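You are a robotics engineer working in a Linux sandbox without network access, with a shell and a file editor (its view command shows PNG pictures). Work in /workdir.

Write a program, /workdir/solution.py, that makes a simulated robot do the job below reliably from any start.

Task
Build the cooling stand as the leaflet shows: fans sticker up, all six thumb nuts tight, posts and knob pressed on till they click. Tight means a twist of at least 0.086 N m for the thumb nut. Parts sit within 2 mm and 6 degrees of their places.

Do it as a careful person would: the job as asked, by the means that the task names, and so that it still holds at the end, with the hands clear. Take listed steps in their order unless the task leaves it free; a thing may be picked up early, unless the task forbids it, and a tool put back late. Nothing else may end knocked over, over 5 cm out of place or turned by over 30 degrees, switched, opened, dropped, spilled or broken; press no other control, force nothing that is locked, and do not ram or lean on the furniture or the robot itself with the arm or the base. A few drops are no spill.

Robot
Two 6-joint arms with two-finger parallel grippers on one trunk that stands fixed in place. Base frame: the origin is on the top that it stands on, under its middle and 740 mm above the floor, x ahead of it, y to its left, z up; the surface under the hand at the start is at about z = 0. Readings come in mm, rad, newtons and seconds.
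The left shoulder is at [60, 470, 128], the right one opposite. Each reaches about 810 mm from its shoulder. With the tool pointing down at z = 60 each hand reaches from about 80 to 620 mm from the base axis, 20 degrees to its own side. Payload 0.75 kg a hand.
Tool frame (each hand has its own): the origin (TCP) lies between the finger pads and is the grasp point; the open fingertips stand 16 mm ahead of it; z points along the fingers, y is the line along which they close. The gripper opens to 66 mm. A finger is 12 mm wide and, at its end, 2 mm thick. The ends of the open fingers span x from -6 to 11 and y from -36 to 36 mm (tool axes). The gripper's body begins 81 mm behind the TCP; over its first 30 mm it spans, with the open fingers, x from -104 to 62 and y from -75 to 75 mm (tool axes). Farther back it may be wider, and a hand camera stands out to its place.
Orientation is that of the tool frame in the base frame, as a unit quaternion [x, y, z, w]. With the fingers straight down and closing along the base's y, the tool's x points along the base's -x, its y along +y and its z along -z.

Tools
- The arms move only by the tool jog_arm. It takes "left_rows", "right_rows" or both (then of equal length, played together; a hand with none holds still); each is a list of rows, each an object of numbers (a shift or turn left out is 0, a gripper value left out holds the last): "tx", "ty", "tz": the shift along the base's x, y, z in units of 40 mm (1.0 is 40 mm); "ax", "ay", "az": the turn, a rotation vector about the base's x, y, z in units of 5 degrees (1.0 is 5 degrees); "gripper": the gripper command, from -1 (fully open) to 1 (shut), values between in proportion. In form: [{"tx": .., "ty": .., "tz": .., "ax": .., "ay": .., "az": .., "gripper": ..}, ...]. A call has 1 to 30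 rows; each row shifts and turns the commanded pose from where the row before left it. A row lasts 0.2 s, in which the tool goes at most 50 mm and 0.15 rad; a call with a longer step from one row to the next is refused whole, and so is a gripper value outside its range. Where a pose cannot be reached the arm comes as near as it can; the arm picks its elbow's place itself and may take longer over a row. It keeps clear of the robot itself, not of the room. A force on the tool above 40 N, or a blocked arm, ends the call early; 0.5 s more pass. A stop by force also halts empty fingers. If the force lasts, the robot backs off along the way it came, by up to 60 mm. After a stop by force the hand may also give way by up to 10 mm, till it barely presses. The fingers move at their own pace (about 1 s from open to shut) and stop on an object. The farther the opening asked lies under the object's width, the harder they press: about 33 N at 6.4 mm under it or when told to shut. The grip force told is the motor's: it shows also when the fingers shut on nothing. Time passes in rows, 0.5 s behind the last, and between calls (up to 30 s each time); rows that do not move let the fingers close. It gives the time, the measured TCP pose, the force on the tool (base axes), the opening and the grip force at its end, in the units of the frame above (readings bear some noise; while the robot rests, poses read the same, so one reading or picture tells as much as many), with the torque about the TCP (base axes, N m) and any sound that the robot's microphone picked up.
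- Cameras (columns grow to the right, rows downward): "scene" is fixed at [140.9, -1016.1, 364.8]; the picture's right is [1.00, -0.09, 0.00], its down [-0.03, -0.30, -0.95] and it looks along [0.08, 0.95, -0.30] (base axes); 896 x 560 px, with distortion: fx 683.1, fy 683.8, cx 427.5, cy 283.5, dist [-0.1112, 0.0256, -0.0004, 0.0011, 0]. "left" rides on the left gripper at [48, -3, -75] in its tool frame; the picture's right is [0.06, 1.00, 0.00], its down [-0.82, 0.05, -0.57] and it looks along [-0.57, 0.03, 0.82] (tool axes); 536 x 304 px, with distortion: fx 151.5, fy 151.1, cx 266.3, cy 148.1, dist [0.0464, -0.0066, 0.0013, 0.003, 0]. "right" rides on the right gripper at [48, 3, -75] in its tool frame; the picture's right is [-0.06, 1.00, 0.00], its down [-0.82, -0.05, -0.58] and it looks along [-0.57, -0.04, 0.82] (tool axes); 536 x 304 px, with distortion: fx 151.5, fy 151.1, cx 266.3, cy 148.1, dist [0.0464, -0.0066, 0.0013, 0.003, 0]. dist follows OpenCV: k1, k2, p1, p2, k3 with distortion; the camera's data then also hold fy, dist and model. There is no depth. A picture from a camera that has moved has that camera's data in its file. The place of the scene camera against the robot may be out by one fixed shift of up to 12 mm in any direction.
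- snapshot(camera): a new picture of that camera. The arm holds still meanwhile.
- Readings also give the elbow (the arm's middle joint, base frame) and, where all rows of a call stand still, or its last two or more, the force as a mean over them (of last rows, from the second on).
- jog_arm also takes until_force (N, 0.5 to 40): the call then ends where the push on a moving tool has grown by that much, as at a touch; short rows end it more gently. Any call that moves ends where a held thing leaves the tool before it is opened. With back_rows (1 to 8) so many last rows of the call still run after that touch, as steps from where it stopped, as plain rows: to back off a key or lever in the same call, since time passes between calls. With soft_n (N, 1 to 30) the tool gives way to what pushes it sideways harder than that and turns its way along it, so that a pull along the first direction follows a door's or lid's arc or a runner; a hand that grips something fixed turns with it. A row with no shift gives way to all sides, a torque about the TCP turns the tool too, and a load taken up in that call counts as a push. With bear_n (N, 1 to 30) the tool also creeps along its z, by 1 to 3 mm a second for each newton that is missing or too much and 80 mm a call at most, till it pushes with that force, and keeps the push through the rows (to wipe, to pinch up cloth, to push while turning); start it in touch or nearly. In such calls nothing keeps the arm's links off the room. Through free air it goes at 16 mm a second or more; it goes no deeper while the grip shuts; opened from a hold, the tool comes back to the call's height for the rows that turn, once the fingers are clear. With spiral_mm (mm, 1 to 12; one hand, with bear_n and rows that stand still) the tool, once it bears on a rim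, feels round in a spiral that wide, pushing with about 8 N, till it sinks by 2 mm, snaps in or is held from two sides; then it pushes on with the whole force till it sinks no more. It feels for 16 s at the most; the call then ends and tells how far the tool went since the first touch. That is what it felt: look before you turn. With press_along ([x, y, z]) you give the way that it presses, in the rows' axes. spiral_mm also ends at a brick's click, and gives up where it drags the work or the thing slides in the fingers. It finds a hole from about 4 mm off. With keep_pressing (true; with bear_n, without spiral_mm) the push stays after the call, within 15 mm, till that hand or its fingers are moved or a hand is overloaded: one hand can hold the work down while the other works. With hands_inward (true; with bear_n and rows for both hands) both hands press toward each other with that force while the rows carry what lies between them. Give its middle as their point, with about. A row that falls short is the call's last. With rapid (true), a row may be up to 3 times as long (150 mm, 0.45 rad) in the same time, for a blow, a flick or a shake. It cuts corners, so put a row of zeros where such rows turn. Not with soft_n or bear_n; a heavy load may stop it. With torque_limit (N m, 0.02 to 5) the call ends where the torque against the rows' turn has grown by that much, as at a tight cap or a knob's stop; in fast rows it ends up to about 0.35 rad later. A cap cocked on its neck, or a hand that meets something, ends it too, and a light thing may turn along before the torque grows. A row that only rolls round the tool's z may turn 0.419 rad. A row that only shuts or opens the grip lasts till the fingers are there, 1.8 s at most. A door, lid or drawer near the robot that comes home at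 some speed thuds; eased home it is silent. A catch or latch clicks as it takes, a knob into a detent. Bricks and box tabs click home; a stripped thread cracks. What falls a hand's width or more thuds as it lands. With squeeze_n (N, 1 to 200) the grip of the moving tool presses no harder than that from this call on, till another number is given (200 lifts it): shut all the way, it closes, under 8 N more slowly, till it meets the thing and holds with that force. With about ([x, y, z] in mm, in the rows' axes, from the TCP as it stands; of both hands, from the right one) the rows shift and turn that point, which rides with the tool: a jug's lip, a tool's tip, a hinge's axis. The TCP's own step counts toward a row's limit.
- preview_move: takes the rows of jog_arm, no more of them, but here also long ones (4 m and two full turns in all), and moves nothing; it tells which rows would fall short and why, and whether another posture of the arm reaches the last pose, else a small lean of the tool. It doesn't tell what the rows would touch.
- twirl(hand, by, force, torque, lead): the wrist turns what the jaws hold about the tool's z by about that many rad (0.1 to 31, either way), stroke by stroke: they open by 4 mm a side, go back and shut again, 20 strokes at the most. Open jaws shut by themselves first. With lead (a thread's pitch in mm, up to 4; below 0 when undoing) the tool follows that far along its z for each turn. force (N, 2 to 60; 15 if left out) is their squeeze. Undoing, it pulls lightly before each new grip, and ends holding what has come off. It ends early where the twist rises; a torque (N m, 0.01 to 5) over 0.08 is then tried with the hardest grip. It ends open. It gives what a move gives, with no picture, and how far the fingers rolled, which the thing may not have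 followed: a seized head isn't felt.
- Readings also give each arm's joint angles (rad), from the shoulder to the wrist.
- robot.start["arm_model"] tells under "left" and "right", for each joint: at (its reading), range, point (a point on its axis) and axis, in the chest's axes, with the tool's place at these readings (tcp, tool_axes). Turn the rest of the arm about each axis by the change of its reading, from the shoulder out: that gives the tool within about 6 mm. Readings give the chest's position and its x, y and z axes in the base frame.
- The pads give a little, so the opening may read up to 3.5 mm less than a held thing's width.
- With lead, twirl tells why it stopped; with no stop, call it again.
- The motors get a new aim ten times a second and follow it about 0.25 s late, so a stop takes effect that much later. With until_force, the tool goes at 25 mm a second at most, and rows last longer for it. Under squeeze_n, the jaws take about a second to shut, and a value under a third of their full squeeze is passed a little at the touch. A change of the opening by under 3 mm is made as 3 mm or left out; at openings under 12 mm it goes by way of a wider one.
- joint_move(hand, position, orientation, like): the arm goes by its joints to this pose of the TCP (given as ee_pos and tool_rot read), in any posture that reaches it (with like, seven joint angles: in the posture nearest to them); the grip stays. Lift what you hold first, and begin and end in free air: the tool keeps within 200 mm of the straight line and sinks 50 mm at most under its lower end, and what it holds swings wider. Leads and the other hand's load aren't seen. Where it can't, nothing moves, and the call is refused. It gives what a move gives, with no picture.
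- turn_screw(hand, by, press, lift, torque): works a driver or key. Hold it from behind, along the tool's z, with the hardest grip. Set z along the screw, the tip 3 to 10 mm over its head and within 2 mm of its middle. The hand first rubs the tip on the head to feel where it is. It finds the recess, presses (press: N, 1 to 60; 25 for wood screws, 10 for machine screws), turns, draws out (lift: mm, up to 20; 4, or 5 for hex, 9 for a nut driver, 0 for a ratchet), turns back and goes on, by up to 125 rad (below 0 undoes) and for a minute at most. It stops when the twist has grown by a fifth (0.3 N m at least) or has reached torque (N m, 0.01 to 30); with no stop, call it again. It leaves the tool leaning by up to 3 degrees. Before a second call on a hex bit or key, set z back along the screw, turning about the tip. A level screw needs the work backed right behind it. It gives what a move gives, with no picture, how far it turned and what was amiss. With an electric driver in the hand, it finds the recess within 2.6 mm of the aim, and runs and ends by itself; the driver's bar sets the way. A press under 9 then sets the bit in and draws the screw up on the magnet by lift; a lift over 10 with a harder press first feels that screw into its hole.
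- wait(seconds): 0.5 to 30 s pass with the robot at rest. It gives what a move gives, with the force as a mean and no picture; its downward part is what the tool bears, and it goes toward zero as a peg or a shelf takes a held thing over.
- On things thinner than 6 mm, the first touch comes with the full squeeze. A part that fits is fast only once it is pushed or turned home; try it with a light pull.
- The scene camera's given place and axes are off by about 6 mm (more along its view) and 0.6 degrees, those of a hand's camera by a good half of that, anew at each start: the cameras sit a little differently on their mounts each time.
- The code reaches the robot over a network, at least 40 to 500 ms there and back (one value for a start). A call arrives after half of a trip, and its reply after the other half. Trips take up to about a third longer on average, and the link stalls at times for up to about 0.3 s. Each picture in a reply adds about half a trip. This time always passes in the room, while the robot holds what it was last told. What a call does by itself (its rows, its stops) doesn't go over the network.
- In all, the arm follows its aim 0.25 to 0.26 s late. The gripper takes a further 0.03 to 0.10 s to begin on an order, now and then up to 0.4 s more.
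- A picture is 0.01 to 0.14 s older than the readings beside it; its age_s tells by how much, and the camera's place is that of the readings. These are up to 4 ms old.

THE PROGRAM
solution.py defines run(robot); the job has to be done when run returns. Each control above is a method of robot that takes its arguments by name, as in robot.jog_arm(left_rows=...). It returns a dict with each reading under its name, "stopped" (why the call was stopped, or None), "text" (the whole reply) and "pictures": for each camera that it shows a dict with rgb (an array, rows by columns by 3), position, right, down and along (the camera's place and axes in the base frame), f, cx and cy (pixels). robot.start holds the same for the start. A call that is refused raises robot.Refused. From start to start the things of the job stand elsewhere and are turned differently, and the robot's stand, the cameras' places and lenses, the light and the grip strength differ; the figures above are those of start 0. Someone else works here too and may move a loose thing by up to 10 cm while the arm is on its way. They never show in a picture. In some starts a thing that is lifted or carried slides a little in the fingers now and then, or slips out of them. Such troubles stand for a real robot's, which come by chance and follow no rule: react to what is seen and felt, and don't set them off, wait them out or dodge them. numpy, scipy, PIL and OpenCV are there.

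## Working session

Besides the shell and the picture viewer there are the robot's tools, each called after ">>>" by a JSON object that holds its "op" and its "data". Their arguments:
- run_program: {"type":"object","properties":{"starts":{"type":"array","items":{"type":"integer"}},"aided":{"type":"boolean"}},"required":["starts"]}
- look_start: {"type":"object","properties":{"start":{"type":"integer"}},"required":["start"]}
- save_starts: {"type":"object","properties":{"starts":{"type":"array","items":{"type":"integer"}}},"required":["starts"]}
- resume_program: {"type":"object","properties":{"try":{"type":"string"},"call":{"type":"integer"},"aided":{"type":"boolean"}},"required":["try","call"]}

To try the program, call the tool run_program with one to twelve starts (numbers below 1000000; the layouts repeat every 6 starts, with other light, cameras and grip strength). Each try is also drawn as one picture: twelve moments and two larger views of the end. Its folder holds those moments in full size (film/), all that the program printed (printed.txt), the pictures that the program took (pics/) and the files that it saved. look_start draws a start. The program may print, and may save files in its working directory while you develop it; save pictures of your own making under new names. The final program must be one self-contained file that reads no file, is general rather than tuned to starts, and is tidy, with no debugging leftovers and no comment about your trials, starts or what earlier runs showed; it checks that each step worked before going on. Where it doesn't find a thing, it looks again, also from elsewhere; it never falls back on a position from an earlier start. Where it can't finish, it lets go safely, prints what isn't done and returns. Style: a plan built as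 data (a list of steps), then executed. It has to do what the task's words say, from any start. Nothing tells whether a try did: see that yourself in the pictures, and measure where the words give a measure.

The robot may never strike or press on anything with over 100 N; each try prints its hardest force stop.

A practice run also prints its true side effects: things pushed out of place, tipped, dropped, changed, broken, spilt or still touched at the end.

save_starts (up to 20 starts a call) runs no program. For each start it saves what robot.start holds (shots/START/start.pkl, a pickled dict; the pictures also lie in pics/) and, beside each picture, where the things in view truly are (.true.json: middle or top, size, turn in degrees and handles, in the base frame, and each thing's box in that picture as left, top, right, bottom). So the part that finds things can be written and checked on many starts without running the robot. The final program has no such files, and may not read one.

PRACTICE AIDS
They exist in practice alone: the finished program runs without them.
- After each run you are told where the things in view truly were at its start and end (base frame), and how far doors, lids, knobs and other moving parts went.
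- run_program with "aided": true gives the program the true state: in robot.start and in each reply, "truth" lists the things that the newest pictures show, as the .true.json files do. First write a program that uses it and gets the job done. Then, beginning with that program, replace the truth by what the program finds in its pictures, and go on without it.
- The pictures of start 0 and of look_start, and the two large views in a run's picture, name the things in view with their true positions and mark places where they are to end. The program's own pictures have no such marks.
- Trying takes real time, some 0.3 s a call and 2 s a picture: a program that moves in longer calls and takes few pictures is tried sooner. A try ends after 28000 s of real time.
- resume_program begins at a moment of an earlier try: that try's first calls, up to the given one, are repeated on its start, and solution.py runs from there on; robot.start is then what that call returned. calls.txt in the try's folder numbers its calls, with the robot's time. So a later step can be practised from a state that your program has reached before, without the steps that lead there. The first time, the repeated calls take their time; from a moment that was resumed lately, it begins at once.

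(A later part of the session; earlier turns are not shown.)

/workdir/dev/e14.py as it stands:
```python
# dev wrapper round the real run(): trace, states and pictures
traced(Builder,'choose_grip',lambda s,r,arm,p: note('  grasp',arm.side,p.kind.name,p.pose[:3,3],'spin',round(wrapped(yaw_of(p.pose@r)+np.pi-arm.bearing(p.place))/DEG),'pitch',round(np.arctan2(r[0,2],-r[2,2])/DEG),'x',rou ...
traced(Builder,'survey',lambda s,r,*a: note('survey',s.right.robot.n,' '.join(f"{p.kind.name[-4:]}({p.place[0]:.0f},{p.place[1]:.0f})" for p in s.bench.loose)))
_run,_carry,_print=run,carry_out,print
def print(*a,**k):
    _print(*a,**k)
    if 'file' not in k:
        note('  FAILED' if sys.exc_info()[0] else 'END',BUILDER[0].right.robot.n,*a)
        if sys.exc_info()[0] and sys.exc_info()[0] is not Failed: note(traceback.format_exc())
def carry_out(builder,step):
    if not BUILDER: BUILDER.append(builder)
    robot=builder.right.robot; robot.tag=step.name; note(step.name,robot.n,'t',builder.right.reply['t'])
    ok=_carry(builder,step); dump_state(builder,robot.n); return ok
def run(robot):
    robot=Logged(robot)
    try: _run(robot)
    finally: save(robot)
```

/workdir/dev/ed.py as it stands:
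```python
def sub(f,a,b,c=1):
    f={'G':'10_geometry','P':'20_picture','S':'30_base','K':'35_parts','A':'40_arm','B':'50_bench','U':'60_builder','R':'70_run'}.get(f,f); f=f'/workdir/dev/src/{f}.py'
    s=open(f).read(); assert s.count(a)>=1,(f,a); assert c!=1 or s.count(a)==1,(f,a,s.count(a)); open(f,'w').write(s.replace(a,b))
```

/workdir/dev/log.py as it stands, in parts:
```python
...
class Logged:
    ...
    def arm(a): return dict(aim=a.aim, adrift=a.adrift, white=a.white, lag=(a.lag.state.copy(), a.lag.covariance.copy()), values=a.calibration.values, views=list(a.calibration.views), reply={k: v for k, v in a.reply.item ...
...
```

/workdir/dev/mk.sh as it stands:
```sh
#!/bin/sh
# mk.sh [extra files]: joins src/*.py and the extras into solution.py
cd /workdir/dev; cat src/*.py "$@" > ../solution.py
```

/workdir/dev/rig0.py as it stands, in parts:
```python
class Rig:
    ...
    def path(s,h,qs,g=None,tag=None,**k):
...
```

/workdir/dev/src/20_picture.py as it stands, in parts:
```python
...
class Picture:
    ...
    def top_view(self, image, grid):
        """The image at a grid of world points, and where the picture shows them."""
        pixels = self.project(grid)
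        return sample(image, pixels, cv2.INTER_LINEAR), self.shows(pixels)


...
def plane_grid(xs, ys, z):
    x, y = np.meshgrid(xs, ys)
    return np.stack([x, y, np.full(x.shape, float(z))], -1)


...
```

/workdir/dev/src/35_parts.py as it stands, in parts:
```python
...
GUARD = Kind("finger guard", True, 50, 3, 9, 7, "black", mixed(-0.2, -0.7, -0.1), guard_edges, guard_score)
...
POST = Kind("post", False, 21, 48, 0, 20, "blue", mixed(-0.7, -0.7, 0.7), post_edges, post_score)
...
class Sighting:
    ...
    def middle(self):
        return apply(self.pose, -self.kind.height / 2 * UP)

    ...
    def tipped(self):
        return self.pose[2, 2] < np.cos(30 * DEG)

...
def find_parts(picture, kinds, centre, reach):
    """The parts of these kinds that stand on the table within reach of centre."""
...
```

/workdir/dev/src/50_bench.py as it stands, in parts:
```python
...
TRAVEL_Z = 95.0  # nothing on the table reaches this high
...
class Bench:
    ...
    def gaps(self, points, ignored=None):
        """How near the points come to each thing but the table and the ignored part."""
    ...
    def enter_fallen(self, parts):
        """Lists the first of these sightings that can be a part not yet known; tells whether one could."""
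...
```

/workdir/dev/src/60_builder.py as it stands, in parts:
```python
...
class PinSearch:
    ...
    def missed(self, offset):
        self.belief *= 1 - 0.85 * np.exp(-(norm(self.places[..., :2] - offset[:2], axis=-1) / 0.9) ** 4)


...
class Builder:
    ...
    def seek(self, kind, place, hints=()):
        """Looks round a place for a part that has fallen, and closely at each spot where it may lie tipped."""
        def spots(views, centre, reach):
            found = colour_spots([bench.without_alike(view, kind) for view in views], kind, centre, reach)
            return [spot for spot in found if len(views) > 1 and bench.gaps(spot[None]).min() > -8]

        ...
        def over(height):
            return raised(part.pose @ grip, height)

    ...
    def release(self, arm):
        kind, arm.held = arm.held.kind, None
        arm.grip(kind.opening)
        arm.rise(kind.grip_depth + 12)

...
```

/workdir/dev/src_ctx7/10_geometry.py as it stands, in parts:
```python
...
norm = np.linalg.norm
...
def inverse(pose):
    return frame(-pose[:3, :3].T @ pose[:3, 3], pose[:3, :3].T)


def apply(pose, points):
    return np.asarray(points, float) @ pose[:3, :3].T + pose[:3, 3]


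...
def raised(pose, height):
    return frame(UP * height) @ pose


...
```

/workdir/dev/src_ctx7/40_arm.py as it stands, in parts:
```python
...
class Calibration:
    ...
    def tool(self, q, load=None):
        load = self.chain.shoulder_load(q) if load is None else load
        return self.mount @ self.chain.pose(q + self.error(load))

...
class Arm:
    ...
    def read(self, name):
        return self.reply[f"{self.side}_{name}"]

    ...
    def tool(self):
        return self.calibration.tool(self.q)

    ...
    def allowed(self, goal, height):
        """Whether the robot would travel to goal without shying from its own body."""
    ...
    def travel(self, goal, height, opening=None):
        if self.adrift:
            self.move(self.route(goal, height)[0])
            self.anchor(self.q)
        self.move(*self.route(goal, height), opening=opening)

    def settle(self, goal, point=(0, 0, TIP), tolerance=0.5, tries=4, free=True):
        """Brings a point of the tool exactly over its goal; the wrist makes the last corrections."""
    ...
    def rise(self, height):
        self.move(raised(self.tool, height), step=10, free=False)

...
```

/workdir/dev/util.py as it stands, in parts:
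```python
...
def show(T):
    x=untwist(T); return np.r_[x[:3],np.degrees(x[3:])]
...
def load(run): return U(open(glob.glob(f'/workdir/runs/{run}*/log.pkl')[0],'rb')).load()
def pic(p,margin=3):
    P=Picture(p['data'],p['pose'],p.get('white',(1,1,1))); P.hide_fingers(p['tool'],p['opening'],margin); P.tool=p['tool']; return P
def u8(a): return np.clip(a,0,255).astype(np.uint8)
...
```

```bash
cd /workdir/dev; ls /workdir/runs | grep 034; f=$(ls -d /workdir/runs/034*6*/ | head -1); awk '/^finger guard 1/{p=1} /^finger guard 2/{p=0} p' $f/trace.txt | cut -c1-190 | head -70; cat a81.py; cat util.py | head -60
```

```text
034_start6
034_start7
034_start8
034_start9
finger guard 1 569 t 1142.7
  grasp right finger guard [ 266.23 -412.09   10.17] tilt 0 spin -9 pitch 0 lean 0 x 2
   again 0.74 [ 266.82 -411.51   10.01   -0.05    0.37    7.83]
  grasp right finger guard [ 266.82 -411.51   10.01] tilt 0 spin -8 pitch 0 lean 0 x 2
   again 0.93 [ 266.67 -411.21   10.61   -0.03    0.54    7.19]
   settle 578 0.13 dz 0.02 lean [ 0.12 -0.06 -0.22]
   settle 583 0.68 dz 0.11 lean [-0.19  0.21  0.53]
   grip 584 0 -> 48.9 31.1 tool [ 268.54 -410.47   19.67]
   took 584 [ 0.01  0.39 -0.   -0.05  0.   -0.75]
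   grip 588 66 -> 65.9 0.0 tool [ 283.31 -226.14  117.45]
   grip 589 66 -> 65.9 0.1 tool [ 283.3  -226.12  117.57]
  DROPPED 589 [ 283.11 -226.86  119.72]
  FAILED 590 the finger guard slipped out of the fingers
finger guard 1 590 t 1180.3
   base again 0.87 132 [ 268.69 -197.59   28.21    0.03   -0.07  -83.51]
   sought 602 [ 284.58 -232.72] [array([ 170.58, -340.72,   86.  ]), array([ 302.58, -244.72,   46.  ]), array([ 134.58, -370.72,   42.  ])]
   entered 0.82 [ 300.8  -258.91   28.31    1.62    1.55   53.94]
  grasp right finger guard [ 300.8  -258.91   28.31] tilt 2 spin 103 pitch 0 lean 2 x 2
   again 0.8 [ 299.65 -258.25   26.98    2.54   -0.07  144.03]
  grasp right finger guard [ 299.65 -258.25   26.98] tilt 2 spin 103 pitch 0 lean 2 x 2
   again 0.72 [ 299.82 -258.44   27.66    2.37    0.05  144.22]
   settle 611 0.43 dz -0.58 lean [ 0.18 -0.07 -0.11]
  FAILED 613 something is in the right hand's way
finger guard 1 613 t 1247.8
   grip 614 66.0 -> 65.9 0.0 tool [ 299.08 -255.5    44.82]
   base again 0.87 133 [ 268.55 -197.76   28.08    0.02   -0.09  -83.5 ]
   sought 627 [ 299.82 -258.44] [array([ 179.82, -354.44,   86.  ]), array([ 302.82, -255.44,   62.  ])]
   entered 0.85 [ 300.84 -258.62   27.41    1.24   -0.34   54.09]
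  grasp right finger guard [ 300.84 -258.62   27.41] tilt 1 spin -77 pitch 0 lean 1 x 14
   again 0.84 [ 301.33 -258.79   28.24    0.91    0.66  -35.84]
  grasp right finger guard [ 301.33 -258.79   28.24] tilt 1 spin -77 pitch 0 lean 1 x 14
   again 0.79 [ 301.26 -258.78   29.23    0.65    0.64  -35.99]
   settle 637 0.57 dz 0.63 lean [ 0.11 -0.07  0.29]
  FAILED 639 something is in the right hand's way
finger guard 1 639 t 1318.9
   grip 640 66.0 -> 65.9 0.2 tool [ 312.7  -266.11   44.71]
   base again 0.85 129 [ 268.8  -197.76   28.14    0.03   -0.09  -83.51]
   sought 653 [ 301.26 -258.78] [array([ 181.26, -354.78,   86.  ]), array([ 304.26, -255.78,   62.  ])]
   entered 0.86 [ 300.8  -258.57   27.3     1.29   -2.     53.97]
  grasp right finger guard [ 300.8  -258.57   27.3 ] tilt 2 spin 13 pitch 8 lean 10 x 2
   again 0.87 [ 300.8  -258.04   27.22    1.05   -1.56   53.76]
  grasp right finger guard [ 300.8  -258.04   27.22] tilt 2 spin -77 pitch -8 lean 8 x 20
   again 0.84 [ 301.12 -258.52   29.1     1.54   -0.15  -36.1 ]
   settle 661 0.53 dz -1.2 lean [ 0.31 -0.21 -0.17]
  FAILED 663 something is in the right hand's way
finger guard 1 663 t 1387.8
   grip 664 66.0 -> 65.9 0.3 tool [ 320.42 -271.47   45.81]
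   base again 0.86 130 [ 268.67 -197.48   28.06    0.02   -0.08  -83.49]
   sought 677 [ 301.12 -258.52] [array([ 178.12, -351.52,   86.  ]), array([ 304.12, -255.52,   62.  ])]
   entered 0.85 [ 300.87 -258.56   27.65    1.7    -0.36   53.95]
  grasp right finger guard [ 300.87 -258.56   27.65] tilt 2 spin 103 pitch 0 lean 2 x 2
   again 0.83 [ 299.61 -258.41   27.27    0.9    -1.79  143.9 ]
  grasp right finger guard [ 299.61 -258.41   27.27] tilt 2 spin 102 pitch -15 lean 14 x -11
   again 0.82 [ 300.1  -258.93   28.13    0.79   -1.61  143.94]
   settle 687 0.22 dz -0.08 lean [ 0.07  0.03 -0.18]
  FAILED 689 something is in the right hand's way
finger guard 1 689 t 1458.8
   grip 690 66.0 -> 65.9 0.0 tool [ 307.07 -261.16   45.32]
   base again 0.87 135 [ 268.98 -197.65   28.07    0.02   -0.09  -83.5 ]
   sought 703 [ 300.1  -258.93] [array([ 180.1 , -354.93,   86.  ]), array([ 303.1 , -255.93,   66.  ]), array([ 150.1 , -390.93,   10.  ])]
   entered 0.84 [ 301.01 -258.7    27.85    2.      0.09   54.04]
  grasp right finger guard [ 301.01 -258.7    27.85] tilt 2 spin 13 pitch 0 lean 2 x 2
   again 0.84 [ 300.68 -258.21   28.07    1.83    0.04   54.28]
  grasp right finger guard [ 300.68 -258.21   28.07] tilt 2 spin 103 pitch 0 lean 2 x 2
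   again 0.74 [ 299.75 -258.43   27.9     1.41   -1.26  144.08]
   settle 711 0.22 dz 0.38 lean [-0.19 -0.12  0.17]
  FAILED 713 something is in the right hand's way
   grip 714 66.0 -> 65.9 0.2 tool [ 298.8  -258.     45.11]
  FAILED still lost ['finger guard']
from util import *
rows=[]
for a in sys.argv[1:]:
    run,n0,n1,half=a.split(':'); D=load(run); ps=[p for p in D['pics'] if int(n0)<=p['n']<=int(n1)]; ims=[]
    for p in ps[:7]:
        P=pic(p); d=200 if len(ims)<3 else 160; at=apply(p['tool'],(48-.26*d,0,-75+.966*d)); im=cv2.resize(crop(P,at,int(half),2),(170,170),interpolation=cv2.INTER_AREA); cv2.putText(im,str(p['n']),(1,10),0,.36,(255,255,0),1); ims.append(im)
    rows.append(np.hstack(ims+[0*ims[0]]*(7-len(ims))))
cv2.imwrite('/workdir/v/a.png',np.vstack(rows)[...,::-1])
import sys,pickle,glob,importlib,types,json
import numpy as np,cv2
np.set_printoptions(precision=2,suppress=True,linewidth=220)
S=types.ModuleType('S'); sys.modules['S']=S
exec(compile('note=lambda *a:None; show=lambda T:0\n'+''.join(open(f).read() for f in sorted(glob.glob('/workdir/dev/src/*.py'))),'S','exec'),S.__dict__)
globals().update({k:v for k,v in S.__dict__.items() if not k.startswith('__')})
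from lib0 import sheet,plot
np.set_printoptions(precision=2,suppress=True,linewidth=220)
def show(T):
    x=untwist(T); return np.r_[x[:3],np.degrees(x[3:])]
class U(pickle.Unpickler):
    def find_class(s,m,n):
        return getattr(S,n) if hasattr(S,n) and not m.startswith(('numpy','builtins','scipy')) else super().find_class(m,n)
def load(run): return U(open(glob.glob(f'/workdir/runs/{run}*/log.pkl')[0],'rb')).load()
def pic(p,margin=3):
    P=Picture(p['data'],p['pose'],p.get('white',(1,1,1))); P.hide_fingers(p['tool'],p['opening'],margin); P.tool=p['tool']; return P
def u8(a): return np.clip(a,0,255).astype(np.uint8)
def big(a,s): return cv2.resize(u8(a),None,fx=s,fy=s,interpolation=cv2.INTER_CUBIC)
def crop(P,point,half,s):
    u,v=P.project(np.array(point,float)); return big(cv2.getRectSubPix(u8(P.rgb),(2*half,2*half),(float(round(u)+.5),float(round(v)+.5))),s)
def rowpose(T,row):
    g=lambda k:row.get(k,0)
    return frame(T[:3,3]+40*np.array([g('tx'),g('ty'),g('tz')]),rotation(5*DEG*np.array([g('ax'),g('ay'),g('az')]))@T[:3,:3])
def recal(D,side='right'):
    class Rb: start=D['start']
    a=Arm(Rb,side); a.calibration.adopt(D['values'])
    for p in D['pics']:
        if p['side']==side: p['tool']=a.calibration.tool(p['q']); p['pose']=p['tool']@a.calibration.eye
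    if 'white' not in D['pics'][0]:
        w=[]
        for p in D['pics'][:13]:
            P=pic(p); uv=P.project(apply(D['base'],[(x,-25,0) for x in (-40,-20,0,20,40)])); w+=list(sample(P.rgb,uv[:,None])[:,0][P.shows(uv)])
        w=np.array(w); w=np.median(w/w.mean(1)[:,None],0)
        for p in D['pics']: p['white']=w
    return a
```

```bash
cd /workdir/dev; python3 trd.py 034 nut knob post | cut -c1-420; grep -h "arm stopped" /workdir/runs/034*/trace.txt | cut -c1-200
```

```text
== 034_start6
nut 1 DROP818 s831 found0.79 g(t0 p0 l0) 
nut 2 DROP1028 s1043 g(t0 p0 l0) F[still lost ['thumb nut']] 
nut 3 DROP1104 s1117 found0.63 g(t179 p130 l51) laidr s1158 g(t0 p0 l0) F[still lost ['thumb nut']] 
post 1 DROP1231 s1244 g(t1 p0 l1) F[still lost ['post']] 
post 2 DROP1293 s1308 found0.77 g(t93 p50 l43 x6) laidr s1348 g(t0 p-8 l8) F[still lost ['post']] 
knob 1 DROP1444 s1459 found0.80 g(t94 p-45 l49) laidr s1521 found0.77 g(t0 p0 l0) 

== 034_start7
nut 1 DROP666 s681 found0.59 g(t110 p80 l30) laidr s720 found0.69 g(t89 p-60 l29) laidr s764 found1.00 g(t0 p0 l0) 
nut 2 DROP904 s919 found0.65 g(t92 p-95 l45) F[941 something is in the right hand's way] s955 found0.70 g(t86 p-90 l45) F[977 something is in the right hand's way] s991 found0.64 g(t92 p-100 l45) F[1014 something is in the right hand's way] s1028 found0.65 g(t97 p-100 l15) F[1051 the right arm stopped: stopped in row 5 (right hand): t] s1067 found0.63 g(t93 p-95 l45) F[1089 something is in the right hand's way] F[sti
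nut 3 DROP1107 s1120 found0.87 g(t177 p135 l48) laidr s1161 found0.79 g(t92 p-65 l27) laidr s1208 found0.93 g(t0 p0 l0) 
post 1 DROP1274 s1287 found0.75 g(t93 p-60 l33) laidr s1329 g(t0 p0 l0) F[still lost ['post']] 
post 2 DROP1407 s1422 found0.69 g(t90 p-60 l30) laidr s1463 g(t0 p0 l0) F[still lost ['post']] 
knob 1 DROP1524 s1539 found0.93 g(t89 p-60 l29) F[1567 something is in the right hand's way] 

== 034_start8
nut 1 DROP659 s672 found0.89 g(t0 p0 l0) F[696 something is in the right hand's way] s710 found0.88 g(t0 p0 l0) 
nut 2 DROP845 s858 found0.59 g(t175 p-140 l35) F[878 something is in the right hand's way] s892 found0.57 g(t0 p0 l0) 
nut 3 DROP950 s963 found0.61 g(t93 p80 l13) laidr s1007 found0.68 g(t93 p-70 l23) laidr s1049 found0.77 g(t0 p0 l0) 
post 1 DROP1106 s1119 found0.72 g(t93 p-45 l48) laidr s1159 g(t1 p0 l1) F[still lost ['post']] 
post 2 DROP1213 s1226 found0.97 g(t0 p0 l0) 
knob 1 DROP1293 s1306 found0.62 g(t172 p140 l32) F[1326 the right arm stopped: stopped in row 3 (right hand): t] s1342 found0.65 g(t166 p115 l51) laidr s1381 found0.79 g(t92 p-45 l47) laidr s1422 found0.85 g(t176 p-125 l51) laidr s1461 found0.73 g(t84 p-55 l29) F[1479 the right arm stopped: stopped in row 3 (right hand): t] s1495 found0.79 g(t85 p-55 l30) F[1515 something is in the right hand's way] s1529 found0.79 g

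== 034_start9
nut 1 DROP680 s695 found0.78 g(t89 p-55 l34) F[723 something is in the right hand's way] 
nut 2 DROP876 s889 found0.98 g(t0 p0 l0) 
nut 3 DROP944 s957 found0.91 g(t177 p125 l52) laidr s997 found0.62 g(t89 p-60 l29) laidr s1038 found0.93 g(t0 p0 l0) 
post 1 DROP1103 s1116 found0.83 g(t37 p35 l2) laidr s1158 g(t1 p0 l1) F[still lost ['post']] 
post 2 DROP1219 s1234 g(t1 p0 l1) F[still lost ['post']] 
knob 1 DROP1312 s1325 found0.79 F[1417 no way to take the knob] g(t0 p-8 l8) F[1462 the knob is not where it was] s1512 found0.79 F[1604 no way to take the knob] g(t0 p-8 l8) F[1649 the knob is not where it was] g(t0 p-8 l8) F[1694 the knob is not where it was] 
  FAILED 629 the right arm stopped: stopped in row 4 (right hand): the force on the tool passed its limit at 42 N (the readings are from after the stop); the commanded pose is now the measured one
  FAILED 1051 the right arm stopped: stopped in row 5 (right hand): the force on the tool passed its limit at 48 N (the readings are from after the stop); the commanded pose is now the measured one
  FAILED 1326 the right arm stopped: stopped in row 3 (right hand): the force on the tool passed its limit at 51 N (the readings are from after the stop); the commanded pose is now the measured one
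  FAILED 1479 the right arm stopped: stopped in row 3 (right hand): the force on the tool passed its limit at 40 N (the readings are from after the stop); the commanded pose is now the measured one
```

```bash
cd /workdir/dev; cat > a82.py <<'E'
from util import *
import sys
for a in sys.argv[1:]:
    run,n=a.split(':'); n=int(n); D=load(run)
    tr=open(glob.glob(f'/workdir/runs/{run}*/trace.txt')[0]).read().split('\n')
    k=[i for i,l in enumerate(tr) if l.startswith(f'  FAILED {n} ')][0]
    print('==',a); 
    for l in tr[k-6:k+1]:
        if 'tipped' not in l: print(l[:150])
    for e in D['log']:
        if n-3<=e['n']<=n and e['name']=='jog_arm':
            r=e['r']; print('  ',e['n'],e['where'][2:5],len(e['k']['right_rows']),np.array(r['right_ee_pos']),np.array(r['right_wrist_force']),r['right_gripper_width'])
    p=[p for p in D['pics'] if p['n']<n][-1]; b=p['base']; print('  base',show(b),'tool',p['tool'][:3,3],'z',p['tool'][:3,2],'y',p['tool'][:3,1])
    print('  tool in base',apply(inverse(b),p['tool'][:3,3]))
E
python3 a82.py 034_start7:629 034_start7:941 034_start7:1051 034_start8:1326 034_start8:1479 034_start8:696 034_start9:723 034_start7:1567
```

```text
== 034_start7:629
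   again 0.99 [ 274.19 -278.53   30.74    0.11    0.94  -28.34]
   settle 617 0.75 dz -0.23 lean [ 0.18  0.17 -0.02]
   settle 622 1.2 dz 5.18 lean [-0.39  0.3   0.78]
   grip 623 0 -> 49.0 32.6 tool [ 287.5  -285.86   44.72]
   took 623 [-0.   -0.04 -0.    0.36 -0.   -0.56]
   settle 628 2.12 dz 2.29 lean [-0.04  0.68  0.07]
  FAILED 629 the right arm stopped: stopped in row 4 (right hand): the force on the tool passed its limit at 42 N (the readings are from after the sto
   626 ['move', 'travel', 'put_down'] 17 [ 301.9 -407.    34.5] [-2.5 -0.6  2. ] 49.0
   627 ['settle', 'g', 'put_down'] 4 [ 301.7 -406.1   25.9] [-8.6 -3.2  7.9] 48.7
   628 ['settle', 'g', 'put_down'] 4 [ 302.3 -405.2   25.9] [-0.8 -2.5 13.1] 48.7
   629 ['move', 'put_down', 'g'] 6 [ 303.5 -404.9   26. ] [-1.  -0.9  4.1] 48.7
  base [ 253.06 -207.18   28.      0.      0.    -87.18] tool [ 285.48 -284.83   71.69] z [-0.02  0.01 -1.  ] y [ 0.48  0.88 -0.  ]
  tool in base [79.15 28.56 43.69]
== 034_start7:941
   entered 0.65 [ 228.1  -187.94   34.39   91.54    5.48    5.48]
  grasp right thumb nut [ 228.1  -187.94   34.39] tilt 92 spin 34 pitch -95 lean 45 x -2
  grasp right thumb nut [ 228.1  -187.94   34.39] tilt 92 spin 34 pitch -95 lean 45 x -2
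   settle 939 0.27 dz 0.67 lean [ 0.09  0.08 -0.01]
  FAILED 941 something is in the right hand's way
   938 ['move', 'pick', 'fetch'] 4 [ 210.2 -178.7   56.2] [ 0.4  0.8 -2.8] 30.7
   939 ['settle', 'g', 'pick'] 4 [ 211.  -178.2   52.8] [-0.1 -1.3 -1.4] 30.7
   940 ['move', 'pick', 'fetch'] 5 [ 211.7 -177.6   47. ] [-2.8 -4.5  9.9] 31.9
   941 ['settle', 'g', 'pick'] 4 [ 210.8 -177.9   46.7] [-0.1 -3.1  2.7] 31.0
  base [ 252.19 -207.6    28.      0.      0.    -86.67] tool [ 249.22 -146.11   92.79] z [-0.25 -0.44 -0.86] y [-0.86  0.5  -0.01]
  tool in base [-61.55   0.61  64.79]
== 034_start7:1051
   entered 0.65 [ 226.75 -187.9    33.89   93.69  -28.52   22.18]
  grasp right thumb nut [ 226.75 -187.9    33.89] tilt 97 spin 26 pitch -100 lean 15 x -2
  grasp right thumb nut [ 226.75 -187.9    33.89] tilt 97 spin 26 pitch -100 lean 15 x -2
   settle 1050 1.3 dz 3.93 lean [-0.33  0.23 -0.02]
  FAILED 1051 the right arm stopped: stopped in row 5 (right hand): the force on the tool passed its limit at 48 N (the readings are from after the st
   1048 ['settle', 'g', 'pick'] 4 [ 219.1 -170.1   64.3] [0.  7.3 7.8] 30.7
   1049 ['settle', 'g', 'pick'] 4 [ 219.1 -170.2   64.3] [-0.8  2.6  6.6] 30.7
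   1050 ['settle', 'g', 'pick'] 4 [ 219.1 -170.6   64.4] [-1.4 -1.   4.5] 30.7
   1051 ['move', 'pick', 'fetch'] 6 [ 219.2 -169.4   64.2] [-1.   4.9  5.2] 30.7
  base [ 252.02 -207.63   28.      0.      0.    -86.68] tool [ 252.2  -144.38   86.36] z [-0.25 -0.43 -0.87] y [-0.86  0.51 -0.  ]
  tool in base [-63.14   3.84  58.36]
== 034_start8:1326
   entered 0.62 [ 214.27 -302.29   28.16 -172.47   -0.44    1.03]
  grasp right knob [ 214.27 -302.29   28.16] tilt 172 spin 48 pitch 140 lean 32 x 1
  grasp right knob [ 214.27 -302.29   28.16] tilt 172 spin 48 pitch 140 lean 32 x 1
  FAILED 1326 the right arm stopped: stopped in row 3 (right hand): the force on the tool passed its limit at 51 N (the readings are from after the st
   1324 ['move', 'travel', 'hover'] 9 [ 205.8 -305.8   88. ] [-1.4 -3.2 -2.6] 36.0
   1325 ['move', 'pick', 'fetch'] 4 [ 209.  -305.5   81.5] [-4.5 -3.4 23.4] 35.3
   1326 ['settle', 'g', 'pick'] 4 [ 209.  -305.6   81.4] [-2.1 -4.1 -1.2] 36.0
  base [ 231.84 -226.2    28.     -0.     -0.   -113.64] tool [ 247.49 -266.78   94.82] z [-0.39 -0.42 -0.82] y [-0.73  0.68 -0.  ]
  tool in base [30.89 30.62 66.82]
== 034_start8:1479
   entered 0.73 [ 287.85 -389.6    11.77  100.07   -8.58 -101.02]
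  grasp right knob [ 287.85 -389.6    11.77] tilt 84 spin 1 pitch -55 lean 29 x -2
  grasp right knob [ 287.85 -389.6    11.77] tilt 84 spin 1 pitch -55 lean 29 x -2
  FAILED 1479 the right arm stopped: stopped in row 3 (right hand): the force on the tool passed its limit at 40 N (the readings are from after the st
   1477 ['move', 'travel', 'hover'] 9 [ 276.4 -392.1   54.4] [ 3.3 -0.7 -0.5] 36.9
   1478 ['move', 'pick', 'fetch'] 4 [ 280.7 -389.9   45.3] [-5.1 -3.8 14.7] 36.9
   1479 ['settle', 'g', 'pick'] 4 [ 283.  -390.    43.2] [ 6.4  0.7 -8.6] 36.9
  base [ 231.6  -225.92   28.     -0.     -0.   -113.63] tool [ 347.71 -371.25   68.14] z [-0.6  -0.22 -0.77] y [-0.33  0.94 -0.01]
  tool in base [ 86.61 164.62  40.14]
== 034_start8:696
   entered 0.89 [ 335.58 -150.57   39.3     0.      0.      0.  ]
  grasp right thumb nut [ 335.58 -150.57   39.3 ] tilt 0 spin -30 pitch 0 lean 0 x 2
   again 0.92 [ 335.12 -150.74   39.25   -0.      0.01   19.21]
  grasp right thumb nut [ 335.12 -150.74   39.25] tilt 0 spin -45 pitch 0 lean 0 x 2
   again 0.85 [ 335.42 -150.61   39.15   -0.02    0.05    4.25]
   settle 694 0.27 dz 0.41 lean [ 0.16  0.38 -0.17]
  FAILED 696 something is in the right hand's way
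   693 ['settle', 'g', 'pick'] 4 [ 327.3 -159.5   58.9] [-0.2 -1.4 -3.1] 30.4
   694 ['settle', 'g', 'pick'] 4 [ 326.4 -159.    59.3] [-1.6 -0.9 -2.2] 30.4
   695 ['move', 'pick', 'fetch'] 5 [ 326.5 -158.    53.7] [-1.9 -2.5  8.7] 29.8
   696 ['settle', 'g', 'pick'] 4 [ 326.5 -158.    53.6] [-1.5 -2.5  8.8] 29.8
  base [ 231.72 -225.7    28.     -0.     -0.   -113.51] tool [ 336.98 -151.2    80.41] z [-0. -0. -1.] y [-0.08  1.   -0.  ]
  tool in base [-110.31   66.79   52.41]
== 034_start9:723
  grasp right thumb nut [ 393.84 -261.01    6.76] tilt 89 spin 95 pitch -55 lean 34 x -1
  grasp right thumb nut [ 393.84 -261.01    6.76] tilt 89 spin 95 pitch -55 lean 34 x -1
   settle 716 0.27 dz 0.17 lean [-0.1  -0.53  0.25]
   settle 717 0.77 dz -0.96 lean [-0.15 -0.05  0.04]
   grip 718 0 -> 13.8 33.2 tool [ 395.49 -263.79   18.35]
   took 718 [-0.    1.27 -0.   -0.05 -0.    0.1 ]
  FAILED 723 something is in the right hand's way
   721 ['move', 'travel', 'put_down'] 30 [ 367.5 -313.2  147.2] [14.2  3.6  2.8] 13.8
   722 ['move', 'travel', 'put_down'] 20 [ 361.  -330.8   39. ] [ 0.1 -1.5 -0.3] 13.8
   723 ['settle', 'g', 'put_down'] 4 [ 368.  -325.1   44.2] [-8.7  2.6 28.5] 13.8
  base [ 250.95 -199.37   28.     -0.     -0.    -90.52] tool [ 407.03 -248.73   85.83] z [-0.14 -0.07 -0.99] y [-0.53  0.85  0.01]
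  tool in base [ 47.94 156.51  57.83]
== 034_start7:1567
  grasp right knob [ 382.61 -134.71   11.3 ] tilt 89 spin -12 pitch -60 lean 29 x -2
  grasp right knob [ 382.61 -134.71   11.3 ] tilt 89 spin -12 pitch -60 lean 29 x -2
   settle 1559 0.27 dz 1.18 lean [-0.36 -0.38  0.45]
   settle 1561 0.11 dz 0.17 lean [ 0.5   0.38 -0.4 ]
   grip 1562 0 -> 20.8 32.8 tool [ 386.18 -130.97   23.56]
   took 1562 [-0.01  0.68  0.01  0.61  0.    0.72]
  FAILED 1567 something is in the right hand's way
   1565 ['move', 'travel', 'put_down'] 30 [ 398.7 -135.2   48. ] [11.2  5.5 20.7] 20.8
   1566 ['move', 'travel', 'put_down'] 3 [ 397.9 -135.6   47.7] [ 9.1  5.2 11. ] 20.8
   1567 ['settle', 'g', 'put_down'] 4 [ 398.8 -133.7   48.8] [-1.9 -0.7 29.6] 20.8
  base [ 252.34 -207.42   28.      0.      0.    -86.65] tool [ 409.62 -111.7    91.35] z [-0.18 -0.19 -0.97] y [-0.72  0.7  -0.  ]
  tool in base [-86.37 162.61  63.35]
```

```bash
cd /workdir/dev; cat > a83.py <<'E'
from util import *
D=load('034_start7')
for t in D['start']['truth'][:16]: print({k:v for k,v in t.items() if k not in('box',)} if 'guard' in t['name'] or 'rail' in t['name'] else t['name'],end='; ')
ps=[p for p in D['pics'] if p['n']>1270 and p['by']!='check']
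G=[]
for l in open(glob.glob('/workdir/runs/034_start7/trace.txt')[0]):
    if l.startswith('survey') or ('grasp' in l and 'guard' in l): print(l[:200].strip())
best=sorted(ps,key=lambda p:norm(p['pose'][:3,3]-(300,-400,230)))[:1]
out=[]
for p in best:
    P=pic(p); g=plane_grid(np.arange(150,480,.5),np.arange(-520,-80,.5),9); v,s=P.top_view(P.rgb,g); out.append(u8(v)[::-1])
cv2.imwrite('/workdir/v/a.png',np.hstack(out)[...,::-1])
E
python3 a83.py
```

```text
cooling stand base; dust filter; white fan; {'name': 'finger guard', 'centre': [269.0, -416.0, 11.0], 'size': [50.0, 50.0, 3.0], 'yaw': -96.0, 'tilt': 0, 'foot_top_z': [9.0, 12.0]}; dust filter; white fan; {'name': 'finger guard', 'centre': [351.0, -425.0, 11.0], 'size': [50.0, 50.0, 3.0], 'yaw': -96.0, 'tilt': 0, 'foot_top_z': [9.0, 12.0]}; dust filter; white fan; {'name': 'finger guard', 'centre': [432.0, -434.0, 11.0], 'size': [50.0, 50.0, 3.0], 'yaw': -96.0, 'tilt': 0, 'foot_top_z': [9.0, 12.0]}; thumb nut; thumb nut; thumb nut; thumb nut; thumb nut; thumb nut; grasp right finger guard [ 261.48 -419.51   13.08] tilt 0 spin -21 pitch 0 lean 0 x 2
grasp right finger guard [ 262.1  -419.32   13.  ] tilt 0 spin -21 pitch 0 lean 0 x 2
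grasp right finger guard [ 211.21 -134.08   42.04] tilt 22 spin -93 pitch -22 lean 12 x 1
grasp right finger guard [ 211.83 -134.09   42.51] tilt 22 spin -93 pitch -22 lean 12 x 1
grasp right finger guard [ 344.11 -429.82   11.67] tilt 0 spin -15 pitch 0 lean 0 x 2
grasp right finger guard [ 343.53 -429.33   11.75] tilt 0 spin -15 pitch 0 lean 0 x 2
grasp right finger guard [ 115.   -145.      7.63] tilt 0 spin 0 pitch 0 lean 0 x 2
grasp right finger guard [ 114.7  -144.69    2.43] tilt 0 spin 0 pitch 0 lean 0 x 2
grasp right finger guard [ 273.68 -278.82   30.54] tilt 1 spin -70 pitch 0 lean 1 x 14
grasp right finger guard [ 274.16 -278.51   30.91] tilt 1 spin -70 pitch 0 lean 1 x 14
```

View /workdir/v/a.png

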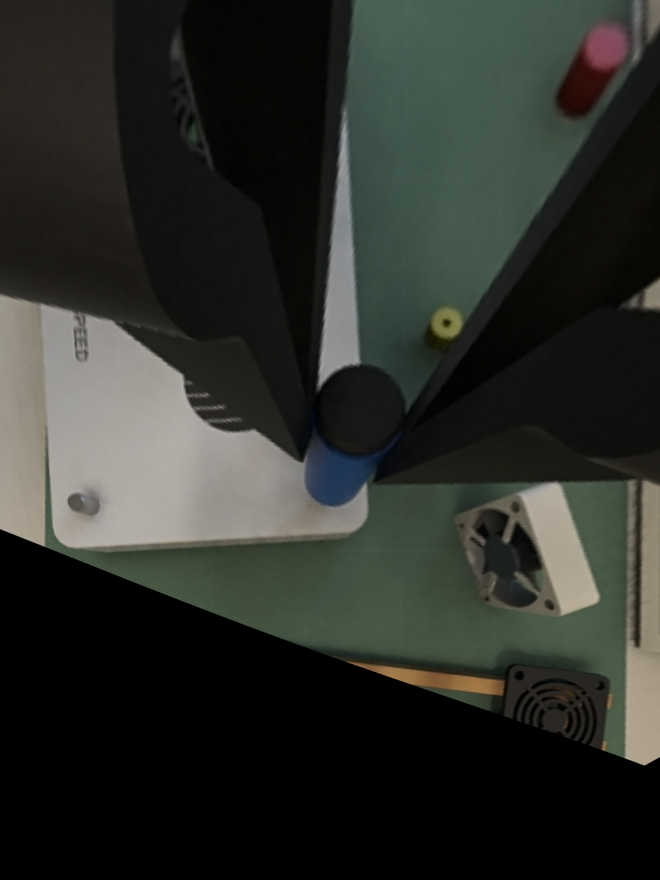

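```bash
cd /workdir/dev; cp -r src src_ctx8; cat > /tmp/p.py <<'E'
import sys; sys.path.insert(0,'/workdir/dev')
from ed import sub
sub('B','''        self.built = []

''','''        self.built = []
        self.rails = []  # the stretches of the guards' rails that lie bare

''')
sub('B','''        bodies += [part.body for part in self.loose if part is not ignored]
''','''        bodies += [part.body for part in self.loose if part is not ignored]
        bodies += [(pose, RAILS_HALF, True) for pose in self.rails]
''')
sub('B','''EASEL_FOOT = 462.0''','''RAILS_HALF = (42.0, 16.0)  # of the stretch of both rails that belongs to one guard
EASEL_FOOT = 462.0''')
sub('U','''        arm.settle(over(0), tolerance=0.8, free=not part.fallen)
''','''        short = np.clip(arm.tool[2, 3] - over(1)[2, 3], 0, kind.grip_depth)  # the fingers may meet what it lies on
        arm.settle(over(short * part.fallen), tolerance=0.8, free=not part.fallen)
''')
sub('U','''        self.missed = []
        arm.rise(25)
''','''        self.missed = []
        if kind is GUARD and not part.fallen:
            self.bench.rails.append(raised(part.pose, -kind.height))
        arm.rise(25)
''')
sub('U','''            if bench.gaps(apply(tool, hand)).min() > 3 + 5 * awkward and arm.allowed(tool, height):
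                arm.travel(raised(tool, 15), height)
''','''            fresh = all(norm((tool - other)[:2, 3]) > 40 for other in self.missed)
            if fresh and bench.gaps(apply(tool, hand)).min() > 3 + 5 * awkward and arm.allowed(tool, height):
                self.missed.append(tool)
                arm.travel(raised(tool, 15), height)
''')
sub('U','''                self.release(arm)
                (self.lost if''','''                self.release(arm)
                self.missed = []
                (self.lost if''')
sub('U','''tool poses at which taking a part went wrong''','''tool poses at which taking a part or laying it down went wrong''')
sub('U','''    def seek(self, kind, place, hints=()):
        """Looks round a place for a part that has fallen, and closely at each spot where it may lie tipped."""''','''    def seek(self, kind, last):
        """Looks round the point where a part was last, and closely at each spot where it may lie tipped."""''')
sub('U','''        bench = self.bench
        wide = self.look_round''','''        bench, place = self.bench, last[:2]
        wide = self.look_round''')
sub('U','''        for spot in [*spots(wide, place, 150)[:2], *hints]:
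''','''        if kind is POST and bench.enter_fallen(part for view in wide for part in find_parts(view, [POST], place, 150)):
            return True
        likely = [spot for spot in spots(wide, place, 150) if bench.gaps(spot[None])[0] > 10][:2]
        for spot in [last, *likely] if last[2] < 45 else likely + [np.r_[place, 25]] * kind.square:
''')
sub('U','''self.seek(kind, part.place, [np.r_[part.middle[:2], 25]] * kind.square)''','''self.seek(kind, part.middle)''')
sub('U','''            self.seek(kind, np.array(place))''','''            self.seek(kind, np.r_[place, TRAVEL_Z])''')
E
python3 /tmp/p.py; grep -n "def seek" -A24 src/60_builder.py
```

```text
190:    def seek(self, kind, last):
191-        """Looks round the point where a part was last, and closely at each spot where it may lie tipped."""
192-        def spots(views, centre, reach):
193-            found = colour_spots([bench.without_alike(view, kind) for view in views], kind, centre, reach)
194-            return [spot for spot in found if len(views) > 1 and bench.gaps(spot[None]).min() > -8]
195-
196-        bench, place = self.bench, last[:2]
197-        wide = self.look_round(np.r_[place, 20], 200, WIDE_VIEWS)
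198-        note('   sought', self.right.robot.n, place, spots(wide, place, 150))
199-        if kind.square and bench.enter_fallen(find_fallen(wide, kind, place, bench.base)):
200-            return True
201-        if kind is POST and bench.enter_fallen(part for view in wide for part in find_parts(view, [POST], place, 150)):
202-            return True
203-        likely = [spot for spot in spots(wide, place, 150) if bench.gaps(spot[None])[0] > 10][:2]
204-        for spot in [last, *likely] if last[2] < 45 else likely + [np.r_[place, 25]] * kind.square:
205-            close = self.look_round(spot, 145 + max(kind.width, kind.height) / 2, SLANT_VIEWS)
206-            if len(close) > 1 and any(bench.enter_fallen(find_tipped(close, kind, guess))
207-                                      for guess in spots(close, spot[:2], 40)[:1] + [spot]):
208-                return True
209-        return False
210-
211-    def find_part(self, kind):
212-        """The loose part of a kind that is best taken next: a fallen one first, as it may be in the way."""
213-        def choices():
214-            return [part for part in self.bench.loose if part.kind is kind]
```

```bash
cd /workdir/dev; cat > /tmp/p.py <<'E'
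import sys; sys.path.insert(0,'/workdir/dev')
from ed import sub
sub('U','''        likely = [spot for spot in spots(wide, place, 150) if bench.gaps(spot[None])[0] > 10][:2]
''','''        likely = spots(wide, place, 150)[:2]
''')
E
python3 /tmp/p.py; python3 mkf.py; ./mk.sh log.py e14.py; python3 -c "compile(open('/workdir/solution.py').read(),'s','exec')"
```

```text
1832 lines; long:
unused ['run']
undefined []
```

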